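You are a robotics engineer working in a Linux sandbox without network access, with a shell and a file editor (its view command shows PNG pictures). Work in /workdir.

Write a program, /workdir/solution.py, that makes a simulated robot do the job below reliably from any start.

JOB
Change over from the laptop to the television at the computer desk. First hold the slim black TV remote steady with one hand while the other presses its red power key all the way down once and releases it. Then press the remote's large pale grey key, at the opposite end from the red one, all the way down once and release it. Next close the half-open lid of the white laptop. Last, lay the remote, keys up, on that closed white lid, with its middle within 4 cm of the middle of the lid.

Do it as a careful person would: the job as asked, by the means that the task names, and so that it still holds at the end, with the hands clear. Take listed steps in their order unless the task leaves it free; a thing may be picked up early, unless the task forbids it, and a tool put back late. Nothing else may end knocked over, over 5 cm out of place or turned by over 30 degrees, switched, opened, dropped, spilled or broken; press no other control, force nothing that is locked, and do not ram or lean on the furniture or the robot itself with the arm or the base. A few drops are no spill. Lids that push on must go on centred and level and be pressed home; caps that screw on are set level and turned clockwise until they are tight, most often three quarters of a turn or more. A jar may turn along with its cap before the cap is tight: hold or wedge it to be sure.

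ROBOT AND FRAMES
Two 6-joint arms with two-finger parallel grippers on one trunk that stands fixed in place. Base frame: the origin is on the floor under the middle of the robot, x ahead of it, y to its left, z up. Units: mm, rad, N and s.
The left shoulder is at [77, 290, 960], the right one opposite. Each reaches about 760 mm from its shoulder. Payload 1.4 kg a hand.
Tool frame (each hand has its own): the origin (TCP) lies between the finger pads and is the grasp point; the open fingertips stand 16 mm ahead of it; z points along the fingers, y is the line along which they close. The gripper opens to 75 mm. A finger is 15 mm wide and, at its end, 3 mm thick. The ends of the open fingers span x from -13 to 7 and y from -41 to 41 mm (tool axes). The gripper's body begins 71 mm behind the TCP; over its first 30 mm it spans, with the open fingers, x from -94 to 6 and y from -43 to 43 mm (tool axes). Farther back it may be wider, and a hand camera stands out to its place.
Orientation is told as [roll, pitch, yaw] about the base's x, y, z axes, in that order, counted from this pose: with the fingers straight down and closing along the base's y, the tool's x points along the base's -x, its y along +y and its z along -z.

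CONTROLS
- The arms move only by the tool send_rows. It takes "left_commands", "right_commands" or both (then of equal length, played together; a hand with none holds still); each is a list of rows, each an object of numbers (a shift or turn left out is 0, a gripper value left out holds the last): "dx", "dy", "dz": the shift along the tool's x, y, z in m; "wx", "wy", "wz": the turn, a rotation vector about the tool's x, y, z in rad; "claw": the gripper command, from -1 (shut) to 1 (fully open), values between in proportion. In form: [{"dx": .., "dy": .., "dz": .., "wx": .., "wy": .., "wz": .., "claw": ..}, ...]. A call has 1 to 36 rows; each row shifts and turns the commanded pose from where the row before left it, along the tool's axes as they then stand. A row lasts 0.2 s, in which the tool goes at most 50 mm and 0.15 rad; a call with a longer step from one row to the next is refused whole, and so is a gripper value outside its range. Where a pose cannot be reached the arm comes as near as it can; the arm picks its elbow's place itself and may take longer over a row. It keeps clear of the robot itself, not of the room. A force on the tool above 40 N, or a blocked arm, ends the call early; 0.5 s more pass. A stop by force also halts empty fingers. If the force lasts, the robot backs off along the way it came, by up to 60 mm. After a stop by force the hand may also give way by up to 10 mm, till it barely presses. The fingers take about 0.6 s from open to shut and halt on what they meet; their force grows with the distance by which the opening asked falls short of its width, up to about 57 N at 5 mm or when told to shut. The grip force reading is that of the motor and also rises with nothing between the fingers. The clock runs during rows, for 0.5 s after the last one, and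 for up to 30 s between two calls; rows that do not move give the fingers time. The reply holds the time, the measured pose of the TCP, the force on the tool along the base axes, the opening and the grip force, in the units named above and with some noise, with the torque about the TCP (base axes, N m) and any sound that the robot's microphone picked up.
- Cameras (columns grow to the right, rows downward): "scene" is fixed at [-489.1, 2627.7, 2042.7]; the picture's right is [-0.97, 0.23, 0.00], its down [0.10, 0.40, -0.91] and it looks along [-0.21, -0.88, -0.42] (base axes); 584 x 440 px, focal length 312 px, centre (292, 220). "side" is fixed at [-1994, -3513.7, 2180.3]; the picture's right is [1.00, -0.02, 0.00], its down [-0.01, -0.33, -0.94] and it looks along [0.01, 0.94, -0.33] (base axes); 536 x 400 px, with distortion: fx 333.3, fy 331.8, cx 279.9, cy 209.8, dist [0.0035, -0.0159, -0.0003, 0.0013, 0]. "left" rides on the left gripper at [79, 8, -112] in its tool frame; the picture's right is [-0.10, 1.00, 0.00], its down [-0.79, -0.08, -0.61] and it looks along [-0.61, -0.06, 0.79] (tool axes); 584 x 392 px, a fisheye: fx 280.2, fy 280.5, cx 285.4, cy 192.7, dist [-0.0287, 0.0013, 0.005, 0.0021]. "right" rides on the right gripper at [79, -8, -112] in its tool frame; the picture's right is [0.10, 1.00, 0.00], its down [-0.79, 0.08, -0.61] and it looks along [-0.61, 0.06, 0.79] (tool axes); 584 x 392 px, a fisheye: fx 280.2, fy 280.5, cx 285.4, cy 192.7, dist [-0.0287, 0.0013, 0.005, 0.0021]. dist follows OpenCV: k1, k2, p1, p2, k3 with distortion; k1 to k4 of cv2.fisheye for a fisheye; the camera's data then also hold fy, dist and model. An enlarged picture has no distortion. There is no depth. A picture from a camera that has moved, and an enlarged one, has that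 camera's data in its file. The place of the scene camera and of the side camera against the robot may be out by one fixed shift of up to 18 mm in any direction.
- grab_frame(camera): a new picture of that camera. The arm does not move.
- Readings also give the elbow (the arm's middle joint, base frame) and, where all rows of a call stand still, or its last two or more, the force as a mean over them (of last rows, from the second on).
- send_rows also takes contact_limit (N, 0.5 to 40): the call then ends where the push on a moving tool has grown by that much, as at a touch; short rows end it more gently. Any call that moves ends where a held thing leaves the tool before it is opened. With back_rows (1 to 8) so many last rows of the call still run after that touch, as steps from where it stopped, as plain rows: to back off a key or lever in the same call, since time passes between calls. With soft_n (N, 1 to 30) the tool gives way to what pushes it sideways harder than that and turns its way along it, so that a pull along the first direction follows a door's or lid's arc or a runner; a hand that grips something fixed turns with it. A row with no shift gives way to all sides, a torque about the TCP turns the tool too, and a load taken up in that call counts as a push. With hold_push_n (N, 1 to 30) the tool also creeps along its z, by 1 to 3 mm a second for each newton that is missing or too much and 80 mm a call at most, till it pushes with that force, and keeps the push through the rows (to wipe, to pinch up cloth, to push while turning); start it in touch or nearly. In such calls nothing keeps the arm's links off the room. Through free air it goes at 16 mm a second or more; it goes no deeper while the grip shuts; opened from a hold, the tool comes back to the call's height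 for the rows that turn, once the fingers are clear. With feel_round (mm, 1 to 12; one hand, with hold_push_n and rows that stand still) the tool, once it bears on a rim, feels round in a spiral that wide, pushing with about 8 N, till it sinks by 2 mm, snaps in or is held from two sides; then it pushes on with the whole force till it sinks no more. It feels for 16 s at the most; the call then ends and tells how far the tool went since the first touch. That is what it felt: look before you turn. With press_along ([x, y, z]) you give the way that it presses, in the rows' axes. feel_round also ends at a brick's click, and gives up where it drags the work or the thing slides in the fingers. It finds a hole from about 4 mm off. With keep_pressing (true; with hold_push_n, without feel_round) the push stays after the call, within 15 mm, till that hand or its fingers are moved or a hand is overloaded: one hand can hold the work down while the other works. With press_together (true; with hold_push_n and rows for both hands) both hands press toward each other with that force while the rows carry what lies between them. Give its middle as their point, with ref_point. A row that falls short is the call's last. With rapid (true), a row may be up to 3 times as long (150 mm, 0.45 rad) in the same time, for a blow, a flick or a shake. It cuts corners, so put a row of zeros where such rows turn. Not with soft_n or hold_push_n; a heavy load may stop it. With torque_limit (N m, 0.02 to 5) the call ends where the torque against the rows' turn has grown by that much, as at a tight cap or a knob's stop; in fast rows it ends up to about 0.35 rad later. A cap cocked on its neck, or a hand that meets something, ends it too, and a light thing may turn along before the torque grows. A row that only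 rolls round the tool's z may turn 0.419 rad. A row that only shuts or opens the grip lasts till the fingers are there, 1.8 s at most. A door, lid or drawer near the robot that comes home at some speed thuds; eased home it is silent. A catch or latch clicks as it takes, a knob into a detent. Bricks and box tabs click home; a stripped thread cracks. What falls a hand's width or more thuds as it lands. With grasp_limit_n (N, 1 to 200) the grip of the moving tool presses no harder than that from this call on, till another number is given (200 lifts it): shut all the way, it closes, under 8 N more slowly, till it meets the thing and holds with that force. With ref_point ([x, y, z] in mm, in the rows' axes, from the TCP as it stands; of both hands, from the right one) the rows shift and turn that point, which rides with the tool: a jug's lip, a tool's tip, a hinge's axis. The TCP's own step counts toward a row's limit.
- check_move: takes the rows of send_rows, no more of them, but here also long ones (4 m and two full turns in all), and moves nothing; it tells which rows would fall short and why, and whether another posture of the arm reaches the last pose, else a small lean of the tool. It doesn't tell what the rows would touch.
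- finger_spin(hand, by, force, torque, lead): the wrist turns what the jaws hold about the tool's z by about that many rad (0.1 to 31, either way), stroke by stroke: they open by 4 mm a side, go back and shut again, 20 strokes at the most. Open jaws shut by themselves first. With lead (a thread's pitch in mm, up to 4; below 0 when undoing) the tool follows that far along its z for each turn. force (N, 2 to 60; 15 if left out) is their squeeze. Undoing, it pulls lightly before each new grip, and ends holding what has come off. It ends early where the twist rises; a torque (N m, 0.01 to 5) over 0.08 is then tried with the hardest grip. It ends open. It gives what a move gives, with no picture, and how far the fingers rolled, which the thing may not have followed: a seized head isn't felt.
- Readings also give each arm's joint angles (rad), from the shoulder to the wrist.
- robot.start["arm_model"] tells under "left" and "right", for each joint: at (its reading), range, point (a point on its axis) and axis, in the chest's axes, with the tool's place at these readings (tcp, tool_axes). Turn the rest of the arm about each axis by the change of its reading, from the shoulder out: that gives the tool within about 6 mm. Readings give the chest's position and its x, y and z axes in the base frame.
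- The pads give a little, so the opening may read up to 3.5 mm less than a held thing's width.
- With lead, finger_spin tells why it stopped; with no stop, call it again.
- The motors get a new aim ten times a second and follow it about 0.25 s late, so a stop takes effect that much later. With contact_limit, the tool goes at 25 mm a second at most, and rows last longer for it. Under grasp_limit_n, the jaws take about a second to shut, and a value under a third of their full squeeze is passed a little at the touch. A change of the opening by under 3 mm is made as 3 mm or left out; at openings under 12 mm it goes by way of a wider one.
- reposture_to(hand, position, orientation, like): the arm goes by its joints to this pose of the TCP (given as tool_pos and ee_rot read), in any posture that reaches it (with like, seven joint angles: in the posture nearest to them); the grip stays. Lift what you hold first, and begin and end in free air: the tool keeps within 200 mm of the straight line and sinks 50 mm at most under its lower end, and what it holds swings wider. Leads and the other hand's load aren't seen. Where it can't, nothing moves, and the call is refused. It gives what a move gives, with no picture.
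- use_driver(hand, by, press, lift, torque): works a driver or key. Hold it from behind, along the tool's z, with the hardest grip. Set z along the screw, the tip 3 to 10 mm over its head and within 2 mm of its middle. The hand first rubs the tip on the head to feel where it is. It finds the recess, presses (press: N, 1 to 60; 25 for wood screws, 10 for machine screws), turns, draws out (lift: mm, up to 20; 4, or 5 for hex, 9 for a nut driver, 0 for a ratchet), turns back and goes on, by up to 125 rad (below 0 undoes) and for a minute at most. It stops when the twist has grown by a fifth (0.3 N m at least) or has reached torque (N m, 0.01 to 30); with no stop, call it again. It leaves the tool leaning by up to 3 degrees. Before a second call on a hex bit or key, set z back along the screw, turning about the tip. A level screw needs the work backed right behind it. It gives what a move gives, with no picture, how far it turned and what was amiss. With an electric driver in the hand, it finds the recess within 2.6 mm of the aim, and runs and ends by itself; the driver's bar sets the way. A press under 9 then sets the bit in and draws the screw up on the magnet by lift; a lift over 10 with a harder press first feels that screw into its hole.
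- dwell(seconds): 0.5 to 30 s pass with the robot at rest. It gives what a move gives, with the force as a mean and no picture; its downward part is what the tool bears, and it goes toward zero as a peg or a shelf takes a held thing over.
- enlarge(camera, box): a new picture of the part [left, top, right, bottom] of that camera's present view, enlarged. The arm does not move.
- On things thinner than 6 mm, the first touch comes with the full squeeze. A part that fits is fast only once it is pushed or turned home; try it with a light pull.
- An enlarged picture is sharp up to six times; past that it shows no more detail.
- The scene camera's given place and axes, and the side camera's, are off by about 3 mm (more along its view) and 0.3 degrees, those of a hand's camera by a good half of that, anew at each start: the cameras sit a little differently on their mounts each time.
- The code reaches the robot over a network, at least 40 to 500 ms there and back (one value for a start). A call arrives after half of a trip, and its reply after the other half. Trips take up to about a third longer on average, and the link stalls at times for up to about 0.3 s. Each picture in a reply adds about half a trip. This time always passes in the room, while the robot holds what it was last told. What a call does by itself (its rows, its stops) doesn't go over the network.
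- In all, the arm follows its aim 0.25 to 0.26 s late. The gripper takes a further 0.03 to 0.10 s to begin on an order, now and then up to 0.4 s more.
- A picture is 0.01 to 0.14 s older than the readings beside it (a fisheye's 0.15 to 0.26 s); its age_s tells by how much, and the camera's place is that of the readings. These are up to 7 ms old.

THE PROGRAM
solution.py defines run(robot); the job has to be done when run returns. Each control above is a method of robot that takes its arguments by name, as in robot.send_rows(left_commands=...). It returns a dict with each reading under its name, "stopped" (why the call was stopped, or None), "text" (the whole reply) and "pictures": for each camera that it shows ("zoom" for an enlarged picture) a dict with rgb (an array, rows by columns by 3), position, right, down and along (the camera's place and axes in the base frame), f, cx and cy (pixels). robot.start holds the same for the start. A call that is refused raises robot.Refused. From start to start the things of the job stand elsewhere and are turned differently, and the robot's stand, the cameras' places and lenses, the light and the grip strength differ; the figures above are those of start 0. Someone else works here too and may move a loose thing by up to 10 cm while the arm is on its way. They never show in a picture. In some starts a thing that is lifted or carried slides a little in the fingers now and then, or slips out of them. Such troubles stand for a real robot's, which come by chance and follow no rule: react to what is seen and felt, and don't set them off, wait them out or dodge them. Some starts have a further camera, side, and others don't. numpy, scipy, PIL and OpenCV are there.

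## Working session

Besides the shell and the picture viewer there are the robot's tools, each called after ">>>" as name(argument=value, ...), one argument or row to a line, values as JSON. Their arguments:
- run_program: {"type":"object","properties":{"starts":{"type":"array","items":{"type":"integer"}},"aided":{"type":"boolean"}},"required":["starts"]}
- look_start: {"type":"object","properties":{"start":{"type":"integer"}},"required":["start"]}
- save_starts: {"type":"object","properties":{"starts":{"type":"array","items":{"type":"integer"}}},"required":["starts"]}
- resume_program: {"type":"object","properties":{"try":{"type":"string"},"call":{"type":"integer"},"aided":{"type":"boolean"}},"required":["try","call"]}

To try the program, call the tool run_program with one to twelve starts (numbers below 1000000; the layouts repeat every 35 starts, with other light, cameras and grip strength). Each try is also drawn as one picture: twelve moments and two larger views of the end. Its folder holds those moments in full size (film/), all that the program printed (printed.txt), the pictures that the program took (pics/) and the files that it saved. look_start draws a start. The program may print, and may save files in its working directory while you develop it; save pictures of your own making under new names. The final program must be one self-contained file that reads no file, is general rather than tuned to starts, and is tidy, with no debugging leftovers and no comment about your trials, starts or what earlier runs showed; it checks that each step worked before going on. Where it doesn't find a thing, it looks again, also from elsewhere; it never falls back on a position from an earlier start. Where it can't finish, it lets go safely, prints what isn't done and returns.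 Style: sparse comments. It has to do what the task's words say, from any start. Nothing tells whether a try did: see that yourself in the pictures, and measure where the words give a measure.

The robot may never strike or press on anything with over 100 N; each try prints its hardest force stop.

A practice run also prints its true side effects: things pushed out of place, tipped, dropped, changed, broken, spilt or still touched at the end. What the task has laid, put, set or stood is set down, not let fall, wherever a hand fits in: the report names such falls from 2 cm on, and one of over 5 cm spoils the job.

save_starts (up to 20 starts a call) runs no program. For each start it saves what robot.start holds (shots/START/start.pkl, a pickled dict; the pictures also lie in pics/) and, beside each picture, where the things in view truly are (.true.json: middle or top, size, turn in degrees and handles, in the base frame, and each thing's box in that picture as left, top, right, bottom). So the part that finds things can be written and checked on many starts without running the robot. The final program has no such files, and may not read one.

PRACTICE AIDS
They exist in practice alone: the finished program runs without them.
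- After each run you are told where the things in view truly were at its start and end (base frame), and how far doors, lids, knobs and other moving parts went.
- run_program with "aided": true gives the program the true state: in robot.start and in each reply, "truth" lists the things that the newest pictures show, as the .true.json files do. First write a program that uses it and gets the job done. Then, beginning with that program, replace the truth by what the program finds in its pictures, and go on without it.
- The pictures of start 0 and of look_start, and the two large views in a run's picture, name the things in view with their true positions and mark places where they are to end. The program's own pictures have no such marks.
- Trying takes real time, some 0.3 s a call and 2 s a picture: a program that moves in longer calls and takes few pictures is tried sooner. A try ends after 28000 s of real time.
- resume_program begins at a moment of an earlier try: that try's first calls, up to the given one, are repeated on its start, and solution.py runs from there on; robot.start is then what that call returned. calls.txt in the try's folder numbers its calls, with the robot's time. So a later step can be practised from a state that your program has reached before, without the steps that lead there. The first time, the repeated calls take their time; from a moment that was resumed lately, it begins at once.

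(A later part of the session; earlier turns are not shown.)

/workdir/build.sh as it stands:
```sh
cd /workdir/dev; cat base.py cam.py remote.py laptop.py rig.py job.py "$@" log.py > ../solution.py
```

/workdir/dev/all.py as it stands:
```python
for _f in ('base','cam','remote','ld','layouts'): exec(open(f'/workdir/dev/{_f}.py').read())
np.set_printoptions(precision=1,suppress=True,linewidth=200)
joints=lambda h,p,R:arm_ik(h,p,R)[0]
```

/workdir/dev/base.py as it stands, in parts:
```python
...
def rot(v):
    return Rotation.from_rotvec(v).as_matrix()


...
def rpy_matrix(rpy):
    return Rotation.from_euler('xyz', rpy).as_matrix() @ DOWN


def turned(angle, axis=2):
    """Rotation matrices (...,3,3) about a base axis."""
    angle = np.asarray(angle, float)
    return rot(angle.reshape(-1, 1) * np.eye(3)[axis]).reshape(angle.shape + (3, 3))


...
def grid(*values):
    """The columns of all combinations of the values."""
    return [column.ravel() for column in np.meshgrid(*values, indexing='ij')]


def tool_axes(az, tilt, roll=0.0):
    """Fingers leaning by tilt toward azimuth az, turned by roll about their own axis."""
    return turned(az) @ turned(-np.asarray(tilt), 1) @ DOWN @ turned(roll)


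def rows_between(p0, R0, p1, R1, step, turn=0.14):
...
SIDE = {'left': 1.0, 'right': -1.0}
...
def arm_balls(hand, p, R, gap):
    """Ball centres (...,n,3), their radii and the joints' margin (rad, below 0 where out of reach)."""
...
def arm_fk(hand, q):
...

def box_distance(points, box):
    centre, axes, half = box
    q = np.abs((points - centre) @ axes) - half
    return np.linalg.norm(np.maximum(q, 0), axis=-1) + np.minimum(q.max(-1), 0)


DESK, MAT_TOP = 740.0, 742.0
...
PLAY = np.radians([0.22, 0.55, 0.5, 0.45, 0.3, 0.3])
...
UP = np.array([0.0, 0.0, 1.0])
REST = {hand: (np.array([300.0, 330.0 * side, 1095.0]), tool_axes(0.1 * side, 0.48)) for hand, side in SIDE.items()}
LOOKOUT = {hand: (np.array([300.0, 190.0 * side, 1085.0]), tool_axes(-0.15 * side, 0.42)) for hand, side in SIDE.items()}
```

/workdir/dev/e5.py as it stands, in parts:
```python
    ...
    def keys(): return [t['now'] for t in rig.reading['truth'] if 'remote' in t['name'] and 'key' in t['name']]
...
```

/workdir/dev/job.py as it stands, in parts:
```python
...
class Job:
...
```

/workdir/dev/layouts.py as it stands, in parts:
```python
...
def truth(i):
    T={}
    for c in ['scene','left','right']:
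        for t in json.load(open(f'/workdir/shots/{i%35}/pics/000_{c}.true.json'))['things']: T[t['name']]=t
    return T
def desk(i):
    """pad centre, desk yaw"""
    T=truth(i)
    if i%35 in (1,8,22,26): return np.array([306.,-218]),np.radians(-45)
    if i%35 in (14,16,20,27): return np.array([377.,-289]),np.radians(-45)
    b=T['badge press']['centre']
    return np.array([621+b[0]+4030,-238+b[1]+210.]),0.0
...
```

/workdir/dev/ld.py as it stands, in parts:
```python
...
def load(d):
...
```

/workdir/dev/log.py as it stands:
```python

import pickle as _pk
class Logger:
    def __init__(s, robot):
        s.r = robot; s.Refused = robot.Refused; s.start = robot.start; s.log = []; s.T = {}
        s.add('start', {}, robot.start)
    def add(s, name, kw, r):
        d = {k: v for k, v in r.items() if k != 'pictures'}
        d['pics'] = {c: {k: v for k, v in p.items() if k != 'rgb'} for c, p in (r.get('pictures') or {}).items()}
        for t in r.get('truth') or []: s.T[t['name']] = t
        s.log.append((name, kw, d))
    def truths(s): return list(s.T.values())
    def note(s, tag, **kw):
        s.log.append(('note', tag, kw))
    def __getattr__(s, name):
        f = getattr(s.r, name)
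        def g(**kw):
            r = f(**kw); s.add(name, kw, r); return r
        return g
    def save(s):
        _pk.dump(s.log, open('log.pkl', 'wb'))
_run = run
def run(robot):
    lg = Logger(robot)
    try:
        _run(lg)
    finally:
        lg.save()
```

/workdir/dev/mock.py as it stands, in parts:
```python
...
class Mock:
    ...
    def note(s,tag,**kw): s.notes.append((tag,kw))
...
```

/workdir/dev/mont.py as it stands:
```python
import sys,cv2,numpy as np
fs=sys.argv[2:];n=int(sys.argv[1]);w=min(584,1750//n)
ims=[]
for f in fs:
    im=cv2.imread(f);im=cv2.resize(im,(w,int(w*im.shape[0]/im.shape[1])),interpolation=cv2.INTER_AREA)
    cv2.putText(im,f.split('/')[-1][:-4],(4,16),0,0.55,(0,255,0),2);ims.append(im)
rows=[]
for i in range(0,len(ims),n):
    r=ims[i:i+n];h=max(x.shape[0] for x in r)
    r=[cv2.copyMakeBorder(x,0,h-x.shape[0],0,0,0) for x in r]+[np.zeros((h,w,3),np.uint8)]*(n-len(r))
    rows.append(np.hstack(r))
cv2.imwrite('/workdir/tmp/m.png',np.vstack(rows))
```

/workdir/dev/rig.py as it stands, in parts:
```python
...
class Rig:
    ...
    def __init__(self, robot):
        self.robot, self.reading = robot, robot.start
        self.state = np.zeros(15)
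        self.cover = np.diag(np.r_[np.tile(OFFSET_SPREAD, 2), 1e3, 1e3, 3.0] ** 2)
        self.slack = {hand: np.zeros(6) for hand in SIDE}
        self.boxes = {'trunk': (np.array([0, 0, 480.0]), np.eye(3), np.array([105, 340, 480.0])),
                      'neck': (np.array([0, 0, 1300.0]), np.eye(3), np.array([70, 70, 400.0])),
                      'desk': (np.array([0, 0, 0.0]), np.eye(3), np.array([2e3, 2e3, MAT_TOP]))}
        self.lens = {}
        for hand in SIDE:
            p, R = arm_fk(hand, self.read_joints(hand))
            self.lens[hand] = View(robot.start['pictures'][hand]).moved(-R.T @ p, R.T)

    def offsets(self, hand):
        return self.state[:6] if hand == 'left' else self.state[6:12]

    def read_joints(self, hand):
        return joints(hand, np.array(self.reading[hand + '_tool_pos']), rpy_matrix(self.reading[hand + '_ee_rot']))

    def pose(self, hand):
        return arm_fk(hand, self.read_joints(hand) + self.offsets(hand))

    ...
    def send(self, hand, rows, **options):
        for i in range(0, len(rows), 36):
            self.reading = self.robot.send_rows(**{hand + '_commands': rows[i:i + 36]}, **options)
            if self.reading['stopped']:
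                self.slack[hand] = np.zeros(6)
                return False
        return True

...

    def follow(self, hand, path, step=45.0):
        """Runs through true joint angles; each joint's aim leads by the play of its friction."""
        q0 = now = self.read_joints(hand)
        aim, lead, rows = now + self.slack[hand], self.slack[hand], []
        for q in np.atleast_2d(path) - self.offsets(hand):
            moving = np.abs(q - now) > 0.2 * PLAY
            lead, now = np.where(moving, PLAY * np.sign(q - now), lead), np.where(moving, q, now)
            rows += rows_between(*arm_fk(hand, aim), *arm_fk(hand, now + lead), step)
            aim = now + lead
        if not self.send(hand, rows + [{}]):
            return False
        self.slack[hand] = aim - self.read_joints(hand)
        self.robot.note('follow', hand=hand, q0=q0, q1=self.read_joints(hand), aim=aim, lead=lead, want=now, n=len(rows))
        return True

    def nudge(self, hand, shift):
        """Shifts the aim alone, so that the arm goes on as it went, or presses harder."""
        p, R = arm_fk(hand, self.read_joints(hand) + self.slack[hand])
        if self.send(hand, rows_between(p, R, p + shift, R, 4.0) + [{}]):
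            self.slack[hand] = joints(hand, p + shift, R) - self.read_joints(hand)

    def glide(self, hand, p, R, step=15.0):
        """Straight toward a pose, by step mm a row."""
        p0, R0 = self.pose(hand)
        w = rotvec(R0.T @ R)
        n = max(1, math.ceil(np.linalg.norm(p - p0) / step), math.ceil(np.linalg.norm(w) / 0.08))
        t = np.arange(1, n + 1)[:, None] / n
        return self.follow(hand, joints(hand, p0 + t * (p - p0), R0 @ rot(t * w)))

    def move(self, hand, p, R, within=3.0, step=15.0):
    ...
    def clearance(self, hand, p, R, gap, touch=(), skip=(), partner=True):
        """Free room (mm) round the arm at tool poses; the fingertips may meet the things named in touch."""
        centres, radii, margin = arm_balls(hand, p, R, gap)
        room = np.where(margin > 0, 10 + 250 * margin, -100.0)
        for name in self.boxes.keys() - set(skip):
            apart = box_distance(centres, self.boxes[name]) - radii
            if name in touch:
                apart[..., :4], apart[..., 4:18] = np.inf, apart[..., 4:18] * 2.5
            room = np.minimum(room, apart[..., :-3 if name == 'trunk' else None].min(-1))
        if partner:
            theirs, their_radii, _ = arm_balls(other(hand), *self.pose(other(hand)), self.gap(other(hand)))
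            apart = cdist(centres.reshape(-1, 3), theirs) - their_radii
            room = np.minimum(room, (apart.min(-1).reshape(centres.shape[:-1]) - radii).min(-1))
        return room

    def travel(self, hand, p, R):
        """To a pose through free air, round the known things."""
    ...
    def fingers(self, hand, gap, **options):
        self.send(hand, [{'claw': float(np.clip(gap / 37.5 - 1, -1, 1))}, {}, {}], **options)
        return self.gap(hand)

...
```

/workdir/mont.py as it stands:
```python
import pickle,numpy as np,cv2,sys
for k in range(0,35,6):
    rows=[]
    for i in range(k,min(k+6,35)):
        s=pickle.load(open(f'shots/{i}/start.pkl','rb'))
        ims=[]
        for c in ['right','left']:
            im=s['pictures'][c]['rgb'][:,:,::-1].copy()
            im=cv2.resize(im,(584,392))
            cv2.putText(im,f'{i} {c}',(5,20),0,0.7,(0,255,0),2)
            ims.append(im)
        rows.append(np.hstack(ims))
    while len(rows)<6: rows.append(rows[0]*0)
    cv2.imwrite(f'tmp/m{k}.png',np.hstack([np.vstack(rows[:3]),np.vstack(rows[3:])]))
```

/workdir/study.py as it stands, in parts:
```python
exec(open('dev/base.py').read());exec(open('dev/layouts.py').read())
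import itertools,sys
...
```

```bash
cd /workdir && python3 dev/mont.py 3 shots/0/pics/000_scene.png shots/0/pics/000_left.png shots/0/pics/000_right.png runs/013_start13/pics/012_left.png runs/013_start13/pics/014_right.png runs/013_start14/pics/000_left.png; ls runs/013_start*/pics/*_left.png; cat shots/0/pics/000_left.true.json | head -80
```

```text
runs/013_start0/pics/000_left.png
runs/013_start0/pics/002_left.png
runs/013_start0/pics/011_left.png
runs/013_start1/pics/000_left.png
runs/013_start1/pics/002_left.png
runs/013_start1/pics/010_left.png
runs/013_start13/pics/000_left.png
runs/013_start13/pics/002_left.png
runs/013_start13/pics/012_left.png
runs/013_start13/pics/106_left.png
runs/013_start13/pics/124_left.png
runs/013_start14/pics/000_left.png
runs/013_start14/pics/002_left.png
runs/013_start14/pics/010_left.png
runs/013_start14/pics/099_left.png
runs/013_start14/pics/117_left.png
runs/013_start14/pics/137_left.png
runs/013_start30/pics/000_left.png
runs/013_start30/pics/002_left.png
runs/013_start30/pics/011_left.png
runs/013_start5/pics/000_left.png
runs/013_start5/pics/002_left.png
runs/013_start5/pics/011_left.png
{"time_s": 0.0, "things": [{"name": "tv remote", "centre": [459.0, -150.0, 751.0], "size": [40.0, 150.0, 18.0], "yaw": 53.0, "tilt": 0, "foot_top_z": [742.0, 760.0], "box": [118, 142, 155, 212]}, {"name": "badge press", "centre": [-4030.0, -210.0, 895.0], "size": [150.0, 360.0, 230.0], "yaw": 90.0, "tilt": 0, "foot_top_z": [780.0, 1010.0]}, {"name": "tv remote power key", "centre": [414.0, -116.0, 760.0], "handles": [[414.0, -116.0, 763.0]], "moves": "slides", "axis": [0.0, 0.0, -1.0], "now": -0.0, "shut_open": [0.0, 2.0], "box": [135, 156, 143, 164]}, {"name": "tv remote source key", "centre": [503.0, -183.0, 760.0], "handles": [[503.0, -183.0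, 763.0]], "moves": "slides", "axis": [0.0, 0.0, -1.0], "now": -0.0, "shut_open": [0.0, 2.0], "box": [123, 200, 130, 207]}, {"name": "white laptop lid", "centre": [516.0, 92.0, 823.0], "handles": [[443.0, 89.0, 896.0]], "moves": "turns", "axis": [-0.11, 0.99, 0.0], "pivot": [584.0, 105.0, 753.0], "now": 44.7, "shut_open": [0.0, 110.0], "box": [143, 212, 359, 241]}, {"name": "white laptop", "centre": [485.0, 94.0, 745.0], "size": [312.0, 205.0, 10.0], "yaw": -84.0, "tilt": 0, "foot_top_z": [740.0, 750.0], "box": [164, 114, 364, 229]}, {"name": "earbud case", "centre": [510.0, 390.0, 760.0], "size": [60.0, 30.0, 40.0], "yaw": -70.0, "tilt": 0, "foot_top_z": [740.0, 780.0], "box": [419, 182, 452, 209]}, {"name": "cracker", "centre": [564.0, 400.0, 765.0], "size": [44.0, 44.0, 8.0], "yaw": -74.0, "tilt": 0, "foot_top_z": [761.0, 769.0], "box": [423, 207, 444, 228]}]}
```

View /workdir/tmp/m.png

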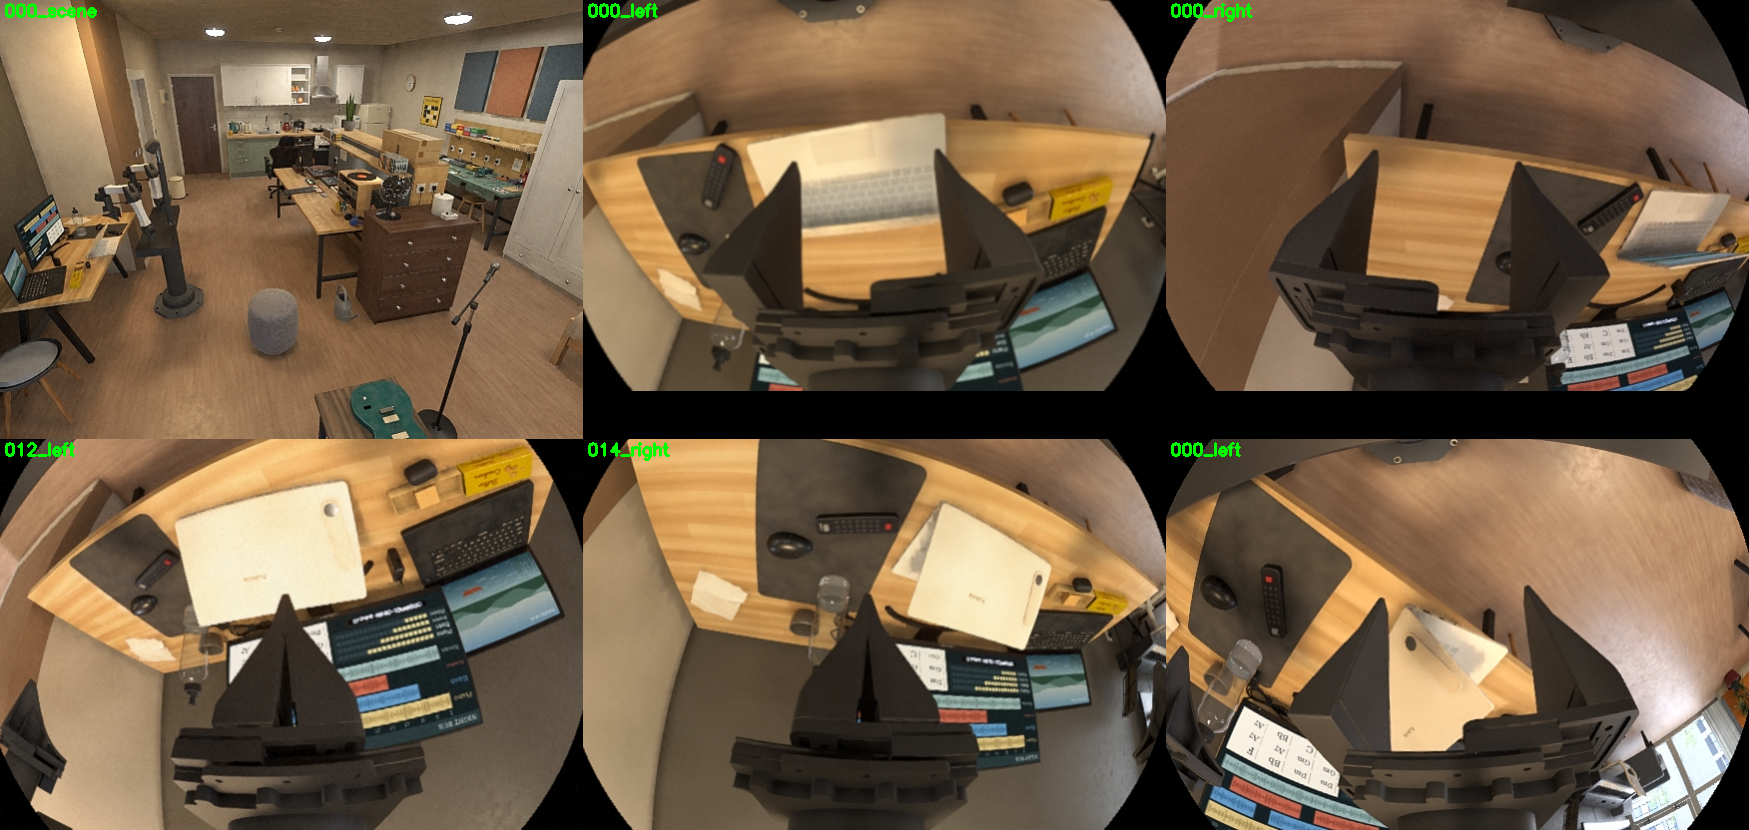

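```bash
cd /workdir && cat > tmp/a.py <<'E'
exec(open('/workdir/dev/all.py').read())
for i in range(35):
    T=truth(i);l=T['white laptop'];f=np.array(l['centre'])-T['white laptop lid']['pivot'];r=T['tv remote']
    s=pickle.load(open(f'/workdir/shots/{i}/start.pkl','rb'))
    print(i,'lap',l['centre'][:2],round(math.degrees(math.atan2(f[1],f[0]))),'rem',r['centre'][:2],round(r['yaw']-90),'mat',desk(i)[0],round(math.degrees(desk(i)[1])),'L',np.round(s['left_tool_pos']).astype(int),'R',np.round(s['right_tool_pos']).astype(int))
E
python3 tmp/a.py
```

```text
0 lap [485.0, 94.0] -174 rem [459.0, -150.0] -37 mat [ 621. -238.] 0 L [ 306  129 1009] R [ 258 -471 1006]
1 lap [497.0, 101.0] -123 rem [341.0, -153.0] -10 mat [ 306. -218.] -45 L [ 255   96 1009] R [ 302 -143 1008]
2 lap [540.0, 121.0] -174 rem [608.0, -164.0] -34 mat [ 621. -238.] 0 L [ 306  132 1008] R [ 260 -463 1006]
3 lap [579.0, 99.0] 139 rem [562.0, -156.0] 12 mat [ 671. -238.] 0 L [ 256   91 1008] R [ 268 -460 1006]
4 lap [533.0, 183.0] -177 rem [482.0, -177.0] -30 mat [ 621. -188.] 0 L [ 301  146 1008] R [ 273 -453 1006]
5 lap [603.0, 189.0] -90 rem [607.0, -172.0] 16 mat [ 671. -238.] 0 L [ 292  159 1008] R [ 263 -463 1006]
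6 lap [520.0, 62.0] -21 rem [588.0, -196.0] 4 mat [ 621. -288.] 0 L [ 261   84 1009] R [ 244 -483 1006]
7 lap [571.0, 224.0] 146 rem [533.0, -132.0] -5 mat [ 671. -138.] 0 L [ 295  159 1008] R [ 287 -427 1006]
8 lap [498.0, 132.0] -52 rem [296.0, -87.0] -72 mat [ 306. -218.] -45 L [ 306  133 1008] R [ 255  -99 1007]
9 lap [612.0, 196.0] -83 rem [611.0, -117.0] -54 mat [721. -88.] 0 L [ 302  145 1008] R [ 268 -451 1005]
10 lap [576.0, 208.0] -94 rem [550.0, -82.0] 48 mat [ 671. -138.] 0 L [ 278  186 1008] R [ 276 -444 1006]
11 lap [543.0, 99.0] 16 rem [548.0, -157.0] 6 mat [ 621. -238.] 0 L [ 302  145 1008] R [ 263 -465 1005]
12 lap [623.0, 131.0] -56 rem [620.0, -111.0] 26 mat [ 721. -188.] 0 L [ 304  133 1009] R [ 304 -145 1012]
13 lap [531.0, 87.0] -9 rem [497.0, -179.0] -74 mat [ 571. -238.] 0 L [ 262   75 1008] R [ 285 -172 1008]
14 lap [593.0, 36.0] 58 rem [381.0, -207.0] -18 mat [ 377. -289.] -45 L [ 252  100 1009] R [ 283 -177 1008]
15 lap [537.0, 142.0] 1 rem [544.0, -168.0] 43 mat [ 671. -238.] 0 L [ 302  141 1009] R [ 264 -457 1005]
16 lap [556.0, 6.0] 49 rem [379.0, -211.0] -25 mat [ 377. -289.] -45 L [ 258   86 1009] R [ 328 -220 1008]
17 lap [586.0, 222.0] -107 rem [540.0, -153.0] 26 mat [ 671. -138.] 0 L [ 286  171 1008] R [ 272 -454 1006]
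18 lap [534.0, 96.0] 3 rem [563.0, -187.0] 4 mat [ 671. -238.] 0 L [ 308  125 1009] R [ 257 -470 1007]
19 lap [508.0, 183.0] -178 rem [399.0, -95.0] -2 mat [ 521. -188.] 0 L [ 297  153 1008] R [ 283 -432 1005]
20 lap [578.0, 24.0] 34 rem [331.0, -143.0] -16 mat [ 377. -289.] -45 L [ 264   72 1008] R [ 306 -135 1008]
21 lap [509.0, 103.0] 162 rem [548.0, -179.0] -2 mat [ 621. -238.] 0 L [ 253  103 1008] R [ 259 -466 1007]
22 lap [465.0, 108.0] -137 rem [301.0, -145.0] -45 mat [ 306. -218.] -45 L [ 260   86 1008] R [ 296 -153 1008]
23 lap [559.0, 115.0] -175 rem [545.0, -145.0] -29 mat [ 621. -238.] 0 L [ 255   96 1009] R [ 264 -464 1010]
24 lap [523.0, 153.0] -131 rem [508.0, -135.0] 10 mat [ 621. -188.] 0 L [ 308  128 1009] R [ 265 -462 1007]
25 lap [504.0, 176.0] 162 rem [500.0, -155.0] 32 mat [ 621. -188.] 0 L [ 305  135 1009] R [ 277 -442 1005]
26 lap [536.0, 120.0] -141 rem [292.0, -101.0] -45 mat [ 306. -218.] -45 L [ 290  165 1009] R [ 261  -83 1008]
27 lap [576.0, 38.0] -135 rem [373.0, -114.0] -43 mat [ 377. -289.] -45 L [ 258   88 1008] R [ 280 -183 1008]
28 lap [481.0, 157.0] 176 rem [502.0, -113.0] 33 mat [ 571. -188.] 0 L [ 282  180 1008] R [ 277 -443 1006]
29 lap [481.0, 134.0] -171 rem [418.0, -117.0] -5 mat [ 571. -238.] 0 L [ 301  148 1008] R [ 270 -452 1006]
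30 lap [550.0, 157.0] 3 rem [540.0, -102.0] 2 mat [ 621. -188.] 0 L [ 287  168 1008] R [ 275 -445 1008]
31 lap [516.0, 139.0] -175 rem [514.0, -140.0] 4 mat [ 621. -238.] 0 L [ 256   92 1009] R [ 269 -458 1007]
32 lap [512.0, 154.0] 22 rem [489.0, -131.0] -20 mat [ 621. -188.] 0 L [ 305  138 1009] R [ 274 -445 1006]
33 lap [501.0, 105.0] -179 rem [480.0, -212.0] -63 mat [ 571. -238.] 0 L [ 261   79 1009] R [ 252 -477 1006]
34 lap [542.0, 103.0] -7 rem [457.0, -160.0] -43 mat [ 571. -238.] 0 L [ 306  137 1009] R [ 294 -154 1008]
```

```bash
cd /workdir && cat > tmp/a.py <<'E'
exec(open('/workdir/dev/all.py').read())
np.set_printoptions(precision=2)
for d in ['012_start19','013_start13','013_start14','013_start0','013_start30','013_start5']:
    L=pickle.load(open(f'/workdir/runs/{d}/log.pkl','rb'))
    F=[r for n,k,r in L if n=='note' and k=='follow']
    for h in SIDE:
        G=[r for r in F if r['hand']==h]
        out=[]
        for j in range(6):
            s=[]
            for sg in (1,-1):
                v=[np.degrees(r['aim'][j]-r['q1'][j]) for r in G if np.sign(r['lead'][j])==sg and sg*(r['q1'][j]-r['q0'][j])>0.01 and abs(abs(r['lead'][j])-PLAY[j])<1e-9]
                s.append((np.median(v),np.median(np.abs(v-np.median(v)))*1.5) if len(v)>1 else (np.nan,np.nan))
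            out.append('%5.2f±%.2f(%.2f)'%((s[0][0]+s[1][0])/2,(s[0][0]-s[1][0])/2,(s[0][1]+s[1][1])/2))
        print(d,h[0],' '.join(out),len(G))
E
python3 tmp/a.py 2>/dev/null; sed -n 1,40p dev/e6.py
```

```text
012_start19 l   nan±nan(nan)   nan±nan(nan)   nan±nan(nan)   nan±nan(nan)   nan±nan(nan)   nan±nan(nan) 0
012_start19 r   nan±nan(nan)   nan±nan(nan)   nan±nan(nan)   nan±nan(nan)   nan±nan(nan)   nan±nan(nan) 0
013_start13 l  0.19±0.37(0.10) -0.08±0.55(0.43)  0.85±0.25(0.80) -0.78±0.15(0.70) -0.08±0.20(0.15) -0.02±0.36(0.30) 24
013_start13 r -0.41±-0.21(0.23) -0.33±0.81(0.32) -0.48±0.38(0.93) -0.19±-0.02(0.48) -0.26±-0.11(0.28)  0.18±0.44(0.36) 44
013_start14 l -0.03±0.25(0.17) -0.06±0.88(0.48)  0.59±0.52(0.71) -0.37±-0.01(0.42) -0.08±0.36(0.31) -0.12±0.22(0.11) 30
013_start14 r  0.28±-0.06(0.61)  0.28±0.71(0.55) -0.21±0.11(0.35) -0.10±0.06(0.31)  0.05±0.28(0.90)  0.47±0.32(0.66) 24
013_start0 l   nan±nan(nan)   nan±nan(nan)   nan±nan(nan)   nan±nan(nan)   nan±nan(nan)   nan±nan(nan) 1
013_start0 r   nan±nan(nan)   nan±nan(nan)   nan±nan(nan)   nan±nan(nan)   nan±nan(nan)   nan±nan(nan) 1
013_start30 l   nan±nan(nan)   nan±nan(nan)   nan±nan(nan)   nan±nan(nan)   nan±nan(nan)   nan±nan(nan) 1
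013_start30 r   nan±nan(nan)   nan±nan(nan)   nan±nan(nan)   nan±nan(nan)   nan±nan(nan)   nan±nan(nan) 1
013_start5 l   nan±nan(nan)   nan±nan(nan)   nan±nan(nan)   nan±nan(nan)   nan±nan(nan)   nan±nan(nan) 1
013_start5 r   nan±nan(nan)   nan±nan(nan)   nan±nan(nan)   nan±nan(nan)   nan±nan(nan)   nan±nan(nan) 1

import pickle,re
def run(robot):
    g=np.random.default_rng(int(robot.start['left_tool_pos'][1]));out=[];rig=Rig(robot)
    for hand in SIDE:
        rig.fingers(hand,0);rig.travel(hand,*REST[hand])
    for k in range(700):
        hand=('left','right')[k%2];s=SIDE[hand]
        q0=rig.read_joints(hand)
        while True:
            p=np.array([g.uniform(130,400),s*g.uniform(-330,420),g.uniform(755,1100) if g.uniform()<.5 else g.uniform(755,830)])
            R=tool_axes(math.atan2(p[1]-300*s,p[0]-60)+g.uniform(-1.3,1.3),g.uniform(-.35,.8),g.uniform(-2,2)*(g.uniform()<.5))
            if arm_balls(hand,p,R,0)[2]>.05 and rig.clearance(hand,p,R,0,skip=('trunk','neck','desk'))>15: break
        q1=joints(hand,p,R);mid=joints(hand,np.array([380.,s*60,980.]),tool_axes(-s*.6,.2))
        Q=np.r_[np.linspace(q0,mid,7)[:-1],np.linspace(mid,q1,31)] if p[1]*s<150 else np.linspace(q0,q1,37)
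        P,A=arm_fk(hand,Q);rows=[]
        for i in range(36): rows+=rows_between(P[i],A[i],P[i+1],A[i+1],1e3,10)
        try: r=robot.r.check_move(**{hand+'_commands':rows})
        except robot.Refused as e: continue
        out.append((hand,Q,r['text']))
    pickle.dump(out,open('chk.pkl','wb'))
    # stiffness
    h='right';c=[t for t in robot.truths() if t['name']=='grey mouse pad'][0];c=np.array(c['centre'])+turned(np.radians(c['yaw']))@[-150,-70,1]
    R=tool_axes(0.9,0.55,0.5);rig.travel(h,c+60*UP-R@TIP,R);rig.move(h,c-R@TIP,R)
    rig.nudge(h,R[:,2]*10-UP*12);D=[]
    for j in (3,4,5,0,1,2):
        for d in ((1,1,-1,-1,-1,-1,1,1)):
            a=rig.read_joints(h)+rig.slack[h];b=a.copy();b[j]+=d*(0.012 if j<3 else 0.03)
            rig.send(h,rows_between(*arm_fk(h,a),*arm_fk(h,b),20)+[{}]*4);rig.slack[h]=b-rig.read_joints(h)
            r=rig.reading;D.append((rig.read_joints(h),rig.slack[h],r.get(h+'_mean force',r[h+'_force']),r[h+'_torque']))
    pickle.dump(D,open('stiff.pkl','wb'));rig.rise(h,80)
```

```bash
cd /workdir && cat > tmp/a.py <<'E'
exec(open('/workdir/dev/all.py').read())
np.set_printoptions(precision=2)
for d in ['013_start13','013_start14']:
    L=pickle.load(open(f'/workdir/runs/{d}/log.pkl','rb'))
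    F=[]
    for n,k,r in L:
        if n=='note':
            if k=='follow':F.append(r)
        elif r.get('stopped') or 'out of reach' in r.get('text',''): print('break at',len(F));break
    S=L[0][2]
    for h in SIDE:
        G=[r for r in F if r['hand']==h]
        aim=np.array([r['aim'] for r in G]);q1=np.array([r['q1'] for r in G]);q0=np.array([r['q0'] for r in G]);lead=np.array([r['lead'] for r in G])
        m=(np.abs(np.abs(lead)-PLAY)<1e-9)&(np.sign(lead)*(q1-q0)>0.005)
        P,R=arm_fk(h,aim);p0=np.array(S[h+'_tool_pos'])
        def res(v):
            T=rot(v[3:6]/100);a=joints(h,(P-p0)@T.T+p0+v[:3],T@R)
            return np.degrees(a-q1-np.sign(lead)*np.radians(v[6:12]))
        f=least_squares(lambda v:res(v)[m],np.r_[np.zeros(6),np.degrees(PLAY)],loss='soft_l1',f_scale=.1)
        r0=res(np.r_[np.zeros(6),np.degrees(PLAY)]);r1=res(f.x)
        mad=lambda r:np.array([np.median(np.abs(r[m[:,j],j]))*1.5 for j in range(6)])
        print(d,h,len(G),'start rot*100',np.array(S[h+'_ee_rot'])*100,'T',f.x[:6],'play',f.x[6:],'\n   before',mad(r0),'after',mad(r1))
E
python3 tmp/a.py 2>/dev/null; python3 - <<'E'
import pickle,numpy as np
for i in range(0,35,4):
    s=pickle.load(open(f'/workdir/shots/{i}/start.pkl','rb'));print(s['left_ee_rot'],s['right_ee_rot'],s['left_tool_pos'],s['right_tool_pos'])
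print(s.keys())
E
```

```text
013_start13 left 24 start rot*100 [-0.4  0.  -0.3] T [ 0.49 -0.36  1.32  0.21 -0.45 -0.4 ] play [0.32 0.63 0.46 0.41 0.26 0.33] 
   before [0.33 0.4  1.41 0.78 0.23 0.29] after [0.05 0.44 0.6  0.4  0.23 0.25]
013_start13 right 44 start rot*100 [0.9 0.  0.2] T [-2.59  0.2  -1.98 -0.87  1.95  1.25] play [-0.07  0.77  0.41 -0.06  0.17  0.42] 
   before [0.8  0.58 0.91 0.69 0.61 0.39] after [0.25 0.35 0.37 0.47 0.4  0.37]
break at 49
013_start14 left 26 start rot*100 [-1.3  0.5 -0.1] T [ 0.61  0.44  1.08  0.37 -0.16 -0.14] play [ 0.24  0.86  0.51 -0.01  0.38  0.29] 
   before [0.22 0.49 0.87 0.41 0.44 0.28] after [0.16 0.49 0.26 0.35 0.28 0.14]
013_start14 right 23 start rot*100 [0.7 0.  0. ] T [-0.64 -2.34  1.57  0.41 -0.04  1.22] play [0.1  0.61 0.27 0.15 0.22 0.37] 
   before [0.19 0.71 0.72 0.58 0.24 0.72] after [0.28 0.41 0.37 0.29 0.54 0.63]
[-0.01, 0.002, -0.005] [-0.012, -0.002, -0.005] [306.4, 129.0, 1008.9] [258.4, -470.8, 1005.6]
[0.005, -0.005, -0.002] [-0.009, 0.0, -0.004] [301.3, 145.9, 1008.0] [272.9, -453.2, 1005.8]
[-0.007, 0.0, 0.002] [-0.005, -0.005, 0.005] [306.3, 132.7, 1008.5] [255.2, -99.4, 1007.4]
[-0.007, 0.005, -0.005] [0.007, -0.023, 0.004] [303.7, 133.4, 1008.6] [304.3, -145.3, 1011.7]
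[-0.012, 0.0, -0.004] [0.01, -0.007, 0.0] [258.1, 85.9, 1008.7] [328.2, -220.1, 1008.2]
[0.002, -0.009, -0.002] [0.0, -0.007, 0.005] [264.5, 71.9, 1008.3] [305.5, -135.3, 1008.2]
[-0.004, -0.004, -0.004] [-0.01, 0.002, -0.002] [308.1, 128.0, 1008.8] [264.9, -462.2, 1006.9]
[0.005, -0.004, -0.002] [-0.012, 0.0, -0.002] [282.2, 179.6, 1007.7] [276.8, -442.6, 1006.4]
[-0.002, -0.009, -0.002] [-0.012, 0.002, -0.002] [305.3, 137.6, 1008.6] [274.3, -444.8, 1005.5]
dict_keys(['stopped', 'text', 'time', 'left_tool_pos', 'left_ee_rot', 'left_force', 'left_torque', 'left_finger_gap', 'left_finger_force', 'left_joint angles', 'left_elbow', 'right_tool_pos', 'right_ee_rot', 'right_force', 'right_torque', 'right_finger_gap', 'right_finger_force', 'right_joint angles', 'right_elbow', 'chest position', 'chest axes', 'pictures', 'arm_model'])
```

```bash
cd /workdir && cat dev/body.py; ls runs/015_start1 runs/014_start5; python3 - <<'E'
import pickle
D=pickle.load(open('/workdir/runs/015_start1/chk.pkl','rb'))
import collections,re
print(len(D));c=collections.Counter(re.sub(r'[\d.]+','#',d[2])[:260] for d in D)
for k,v in c.most_common(6): print(v,k)
E
```

```text
exec(open('/workdir/dev/all.py').read())
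import re
free=[];hit=[]
for d in ('015_start19','015_start1'):
    for h,Q,t in pickle.load(open(f'/workdir/runs/{d}/chk.pkl','rb')):
        m=re.search(r'\(row (\d+)',t);k=int(m.group(1)) if m else 37
        C,r,_=arm_balls(h,*arm_fk(h,Q),0.);C=C*(1,SIDE[h],1)
        free.append(C[max(0,k-30):k:1] if m else C[10::2])
        if m: hit.append((C[k],C[k-1],Q[k]*(SIDE[h],1,1,1,SIDE[h],SIDE[h]),d[-2:]))
F=np.concatenate(free);Hh=np.array([x[0] for x in hit]);HQ=np.array([x[2] for x in hit])
runs/014_start5:
calls.txt
film
film.png
log.pkl
pics
printed.txt
solution.py

runs/015_start1:
calls.txt
chk.pkl
film
film.png
log.pkl
pics
printed.txt
solution.py
700
544 every row is in reach
7 left hand would fall short: row #, #, #, # (row #: the arm would meet the robot's body; short by # mm and # rad; no clear posture reaches the last pose from here)
7 right hand would fall short: row #, #, #, #, # (row #: the arm would meet the robot's body; short by # mm and # rad; no clear posture reaches the last pose from here)
7 right hand would fall short: row #, #, #, # (row #: the arm would meet the robot's body; short by # mm and # rad; no clear posture reaches the last pose from here)
6 left hand would fall short: row #, # (row #: the arm would meet the robot's body; short by # mm and # rad; no clear posture reaches the last pose from here; it does with the tool turned by [-#, #, -#] rad about the base axes)
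6 left hand would fall short: row #, # (row #: the arm would meet the robot's body; short by # mm and # rad; no clear posture reaches the last pose from here)
```

```bash
cd /workdir && cat > tmp/a.py <<'E'
exec(open('/workdir/dev/body.py').read())
print(F.shape,Hh.shape)
def dist(C,parts=False):
    I=np.eye(3)
    w=(box_distance(C,(np.array([0,0,430.]),I,np.array([165,900,432.])))-r)[...,:-3].min(-1)
    s=np.minimum(*[(box_distance(C,(np.array([60,y,900.]),I,np.array([65,65,115.])))-r)[...,:-10].min(-1) for y in (300,-300)])
    t=(box_distance(C,(np.array([0,0,480.]),I,np.array([105,340,480.])))-r)[...,:-3].min(-1)
    return np.stack([w,s,t],-1) if parts else np.minimum(np.minimum(w,s),t)
dh=dist(Hh);df=dist(F)
print('hit pct',np.percentile(dh,[5,25,50,75,90,95,99,100]).round())
print('free pct',np.percentile(df,[0,.1,1,5]).round())
for i in np.argsort(-dh)[:10]: print(dist(Hh[i],True).round(),Hh[i][0].round(),np.degrees(HQ[i]).round())
E
python3 tmp/a.py
```

```text
(24315, 44, 3) (300, 44, 3)
hit pct [-40. -20. -13.  -9.  -5.  -4.   3.  11.]
free pct [-66. -33. -12.   9.]
[40. 11. 66.] [178. 300. 907.] [ -1. -17. 135.  68.   0.   1.]
[13. 10. 37.] [203. 378. 811.] [ 35. -25. 162.  25. -14.  37.]
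[75.  5. 60.] [183. 263. 941.] [-33. -39. 137.  69.  18. -23.]
[69.  3. 23.] [245. 370. 869.] [ 18. -24. 147.  37.   7. -21.]
[ 1. 26. 14.] [ 194. -202.  805.] [-76.  52.  68.  39.   6. -15.]
[  1. 138.   4.] [186. -33. 800.] [-65.  18. 127.  10.  -5. -17.]
[-1. 56.  9.] [ 183. -156.  768.] [-72.  72.  39.  72.  -2. -31.]
[ -1. 133.   9.] [186. -17. 805.] [-68.  25. 113.  33.   2. -14.]
[-1. 14. 23.] [185. 149. 770.] [-49.  17. 138.  28.  -2.   0.]
[87. -2. 53.] [206. 358. 946.] [ 24. -42. 138.  60.  -5.  11.]
```

```bash
cd /workdir && cp -r dev dev_old && python3 - <<'E'
import re
s=open('dev/rig.py').read()
s=s.replace("""        self.boxes = {'trunk': (np.array([0, 0, 480.0]), np.eye(3), np.array([105, 340, 480.0])),
                      'neck': (np.array([0, 0, 1300.0]), np.eye(3), np.array([70, 70, 400.0])),
                      'desk': (np.array([0, 0, 0.0]), np.eye(3), np.array([2e3, 2e3, MAT_TOP]))}
""","""        self.play = {hand: np.array([-PLAY, PLAY]) for hand in SIDE}
        self.boxes = {'desk': upright_box((0, 0, 0), (2e3, 2e3, MAT_TOP))}
""")
s=s.replace("""            if self.reading['stopped']:
""","""            if self.reading['stopped'] or 'out of reach' in self.reading['text']:
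""")
a=s.index("    def follow(");b=s.index("    def nudge(")
s=s[:a]+'''    def follow(self, hand, path, free=True):
        """Runs through true joint angles. Each joint's aim leads by its play, which is learnt from free moves."""
        q0 = now = self.read_joints(hand)
        aim, lead, way, rows, play = now + self.slack[hand], self.slack[hand], np.zeros(6), [], self.play[hand]
        for q in np.atleast_2d(path) - self.offsets(hand):
            moving = np.abs(q - now) > 0.15 * PLAY
            way, now = np.where(moving, np.sign(q - now), way), np.where(moving, q, now)
            lead = np.where(moving, np.where(way > 0, play[1], play[0]), lead)
            rows += rows_between(*arm_fk(hand, aim), *arm_fk(hand, now + lead), 45.0)
            aim = now + lead
        if not self.send(hand, rows + [{}]):
            return False
        self.slack[hand] = aim - self.read_joints(hand)
        if free:
            miss = np.clip(now - self.read_joints(hand), -0.02, 0.02) * np.abs(way)
            play += miss * np.where([way < 0, way > 0], 0.8, 0.4)
            play[:] = np.clip(np.sort(play, axis=0), -0.04, 0.04)
        self.robot.note('follow', hand=hand, q0=q0, q1=self.read_joints(hand), aim=aim, lead=lead, want=now, way=way, free=free)
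        return True

'''+s[b:]
s=s.replace("""    def glide(self, hand, p, R, step=15.0):""","""    def glide(self, hand, p, R, step=15.0, free=True):""")
s=s.replace("""R0 @ rot(t * w)))
""","""R0 @ rot(t * w)), free)
""")
s=s.replace("""        room = np.where(margin > 0, 10 + 250 * margin, -100.0)
""","""        as_read = arm_balls(hand, *arm_fk(hand, joints(hand, p, R) - self.offsets(hand)), gap)
        margin = np.minimum(margin, as_read[2])
        for box, spared in BODY:
            apart = box_distance(as_read[0][..., :-spared, :], box) - radii[:-spared]
            margin = np.minimum(margin, (apart.min(-1) - 4) / 200)
        room = np.where(margin > 0, 10 + 250 * margin, np.maximum(1000 * margin, -100))
""")
s=s.replace("""apart[..., :-3 if name == 'trunk' else None].min(-1))""","""apart.min(-1))""")
open('dev/rig.py','w').write(s)
s=open('dev/base.py').read()
s=s.replace('''def box_distance(''','''def upright_box(centre, half, yaw=0.0):
    return np.array(centre, float), turned(yaw), np.array(half, float)


def box_distance(''')
s=s.replace('''REST = {''','''# What the robot keeps its arms out of, and how many of the balls next to the shoulder are exempt.
BODY = [(upright_box((0, 0, 430), (163, 900, 430)), 3), (upright_box((0, 0, 480), (105, 340, 480)), 3),
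        (upright_box((60, 0, 900), (65, 365, 115)), 10), (upright_box((0, 0, 1300), (70, 70, 400)), 1)]
REST = {''')
open('dev/base.py','w').write(s)
E
cat > dev/e7.py <<'E'

import pickle
def run(robot):
    g=np.random.default_rng(1);job=Job(robot);rig=job.rig
    for hand in SIDE:
        r=rig.reading
        try:
            rig.reading=robot.reposture_to(hand=hand,position=r[hand+'_tool_pos'],orientation=r[hand+'_ee_rot'],like=r[hand+'_joint angles'])
            print(hand,'repost',r[hand+'_tool_pos'],rig.reading[hand+'_tool_pos'],r[hand+'_ee_rot'],rig.reading[hand+'_ee_rot'],r['time'],rig.reading['time'])
            rig.slack[hand]=joints(hand,np.array(r[hand+'_tool_pos']),rpy_matrix(r[hand+'_ee_rot']))-rig.read_joints(hand)
        except robot.Refused as e: print('refused',e)
    for hand in SIDE:
        rig.fingers(hand,0);rig.travel(hand,*REST[hand])
    for hand in SIDE:
        out=[]
        for k in range(8):
            while True:
                p=np.array([g.uniform(280,420),SIDE[hand]*g.uniform(-60,250),g.uniform(930,1020)]);R=tool_axes(math.atan2(p[1]-300*SIDE[hand],p[0]-60)+g.uniform(-.6,.6),g.uniform(.1,.5),g.uniform(-1,1))
                if rig.clearance(hand,p,R,0)>30 and (hand=='left' or p[1]>-100 or p[0]<330): break
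            rig.travel(hand,p,R);e=[np.linalg.norm(rig.pose(hand)[0]-p)]
            for d in (-30*UP,np.r_[g.normal(0,4,2),0]):
                p=p+d;e.append(0)
                for i in range(3):
                    rig.glide(hand,p,R,8.);e.append(np.linalg.norm(rig.pose(hand)[0]-p))
            a=rig.pose(hand)[0];rig.reading=robot.dwell(seconds=2);e.append(np.linalg.norm(rig.pose(hand)[0]-a))
            out.append(e)
        print(hand,np.array(out).round(1),np.degrees(rig.play[hand]).round(2),sep='\n')
        rig.travel(hand,*REST[hand])
E
bash build.sh e7.py
```

```text
(no output)
```

>>> run_program(
  starts=[5,12],
)

```text
start 5: the program ran to its end; ended at 272 s after 136 calls; force stops 0; side effects: none; picture: runs/016_start5/film.png
truly, at the start (base frame, mm): tv remote middle [607.0, -172.0, 751.0], turned 106.0 degrees; badge press middle [-3980.0, -210.0, 895.0], turned 90.0 degrees; white laptop lid middle [608.0, 219.0, 823.0], turned to 44.7 degrees (shut 0.0, open 110.0); white laptop middle [603.0, 189.0, 745.0], turned 0.0 degrees
truly, at the end (base frame, mm): tv remote middle [607.0, -172.0, 751.0], turned 106.0 degrees; badge press middle [-3980.0, -210.0, 895.0], turned 90.0 degrees; white laptop lid middle [608.0, 219.0, 823.0], turned to 44.7 degrees (shut 0.0, open 110.0); white laptop middle [603.0, 189.0, 745.0], turned 0.0 degrees; earbud case middle [560.0, 390.0, 760.0], turned -70.0 degrees
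truly, parts that move: white laptop lid turns from 0 (shut) to 110 (open) degrees: 44.7 at the start, 44.7 to 44.7 on the way, 44.7 at the end
left repost [292.1, 158.9, 1008.4] [292.1, 158.9, 1008.4] [-0.007, 0.001, -0.005] [-0.007, 0.001, -0.005] 0.0 0.9
right repost [262.7, -463.3, 1006.0] [262.7, -463.3, 1006.0] [-0.012, 0.005, 0.0] [-0.012, 0.005, 0.0] 0.9 2.1
left
[[1.9 0.  1.4 2.  2.6 0.  1.9 1.3 1.5 0.1]
 [1.  0.  0.8 2.1 1.  0.  0.7 0.3 0.6 0. ]
 [2.5 0.  1.7 1.8 2.8 0.  2.5 2.  0.6 0.1]
 [2.  0.  1.6 2.2 0.6 0.  1.7 1.3 0.7 0.1]
 [1.3 0.  1.6 1.3 1.6 0.  0.9 0.8 0.4 0.1]
 [4.  0.  3.7 1.  2.5 0.  2.6 1.5 0.7 0.6]
 [2.3 0.  0.8 1.7 2.3 0.  0.4 0.4 0.6 0. ]
 [2.1 0.  3.  3.2 1.9 0.  0.9 0.4 0.4 0.1]]
[[ 0.02 -0.69 -0.45 -0.24 -0.17 -0.27]
 [ 0.2  -0.01  0.25  0.48  0.03  0.03]]
right
[[5.9 0.  2.2 0.8 2.7 0.  0.5 0.9 0.6 0.2]
 [2.9 0.  2.6 2.4 2.  0.  2.  1.5 1.2 0.2]
 [1.3 0.  3.7 1.7 1.6 0.  0.2 2.  1.6 0.1]
 [2.5 0.  0.6 0.7 1.6 0.  0.9 1.4 1.3 0.2]
 [1.7 0.  1.3 1.3 3.8 0.  1.4 2.3 1.5 0.2]
 [2.3 0.  0.5 0.2 0.9 0.  2.2 2.  0.9 0. ]
 [2.8 0.  1.8 3.4 2.4 0.  4.8 1.6 1.6 0.4]
 [3.4 0.  0.9 0.5 1.  0.  0.7 0.8 0.7 0.1]]
[[ 0.42 -0.51 -0.91  0.06 -0.67  0.08]
 [ 0.61  0.51 -0.38  0.37  0.06  0.34]]

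start 12: the program ran to its end; ended at 251 s after 136 calls; force stops 0; side effects: none; picture: runs/016_start12/film.png
truly, at the start (base frame, mm): tv remote middle [620.0, -111.0, 751.0], turned 116.0 degrees; badge press middle [-3930.0, -160.0, 895.0], turned 90.0 degrees; white laptop lid middle [610.0, 159.0, 823.0], turned to 44.7 degrees (shut 0.0, open 110.0); white laptop middle [623.0, 131.0, 745.0], turned 33.0 degrees
truly, at the end (base frame, mm): tv remote middle [620.0, -111.0, 751.0], turned 116.0 degrees; badge press middle [-3930.0, -160.0, 895.0], turned 90.0 degrees; white laptop lid middle [610.0, 159.0, 823.0], turned to 44.7 degrees (shut 0.0, open 110.0); white laptop middle [623.0, 131.0, 745.0], turned 33.0 degrees
truly, parts that move: white laptop lid turns from 0 (shut) to 110 (open) degrees: 44.7 at the start, 44.7 to 44.7 on the way, 44.7 at the end
left repost [303.7, 133.4, 1008.6] [303.6, 133.4, 1008.6] [-0.007, 0.005, -0.005] [-0.007, 0.005, -0.005] 0.0 0.9
right repost [304.4, -145.4, 1011.7] [304.4, -145.4, 1011.7] [0.006, -0.023, 0.004] [0.006, -0.023, 0.004] 0.9 1.9
left
[[2.2 0.  1.8 1.1 0.9 0.  2.3 2.3 1.  0.2]
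 [2.2 0.  1.3 1.5 2.  0.  1.1 1.4 0.3 0.1]
 [2.  0.  2.4 1.7 1.5 0.  1.9 1.2 0.6 0.1]
 [1.2 0.  1.9 3.  2.4 0.  0.9 1.5 0.8 0.3]
 [1.  0.  0.8 1.  0.6 0.  1.3 1.1 0.6 0.1]
 [2.3 0.  0.3 0.4 2.  0.  2.5 1.4 0.4 0.1]
 [2.9 0.  2.  0.8 0.5 0.  1.3 0.8 1.  0.3]
 [3.4 0.  2.6 0.2 0.8 0.  2.  1.2 1.  0.2]]
[[-0.09 -0.52 -0.46 -0.04 -0.13  0.03]
 [ 0.1   0.28  0.08  0.75  0.33  0.22]]
right
[[4.5 0.  2.2 0.9 2.3 0.  1.8 1.  1.4 0.1]
 [3.7 0.  1.5 0.8 0.9 0.  1.9 1.6 0.9 0.1]
 [0.9 0.  2.  1.7 1.5 0.  1.4 1.  1.1 0.1]
 [3.1 0.  1.6 1.4 2.8 0.  1.9 5.9 2.4 0.2]
 [2.7 0.  1.6 0.8 0.9 0.  2.  1.8 1.1 0.2]
 [2.  0.  1.4 0.5 0.9 0.  0.9 1.5 0.5 0.1]
 [0.8 0.  2.5 0.7 0.6 0.  1.5 0.6 0.8 0.1]
 [2.9 0.  2.5 5.1 0.5 0.  3.6 0.9 0.9 0.3]]
[[-0.44 -1.08 -0.09 -0.24 -0.22 -0.29]
 [-0.16  0.41  0.7   0.17 -0.03  0.19]]
```

```bash
cd /workdir && cat > tmp/a.py <<'E'
exec(open('/workdir/dev/all.py').read())
import matplotlib;matplotlib.use('Agg');import matplotlib.pyplot as plt
fig,ax=plt.subplots(4,6,figsize=(18,10))
k=0
for d in ['016_start5','016_start12']:
    L=pickle.load(open(f'/workdir/runs/{d}/log.pkl','rb'))
    F=[r for n,kk,r in L if n=='note' and kk=='follow']
    for h in SIDE:
        G=[r for r in F if r['hand']==h]
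        aim=np.array([r['aim'] for r in G]);q1=np.array([r['q1'] for r in G]);q0=np.array([r['q0'] for r in G])
        mv=np.degrees(q1-q0);sl=np.degrees(aim-q1)
        for j in range(6):
            ax[k,j].scatter(np.arcsinh(mv[:,j]*10),sl[:,j],c=np.arange(len(G)),s=14);ax[k,j].grid();ax[k,j].set_ylim(-1.3,1.3)
        k+=1
plt.tight_layout();plt.savefig('tmp/m.png',dpi=80)
E
python3 tmp/a.py
```

```text
Traceback (most recent call last):
  File "/workdir/tmp/a.py", line 2, in <module>
    import matplotlib;matplotlib.use('Agg');import matplotlib.pyplot as plt
    ^^^^^^^^^^^^^^^^^
ModuleNotFoundError: No module named 'matplotlib'
```

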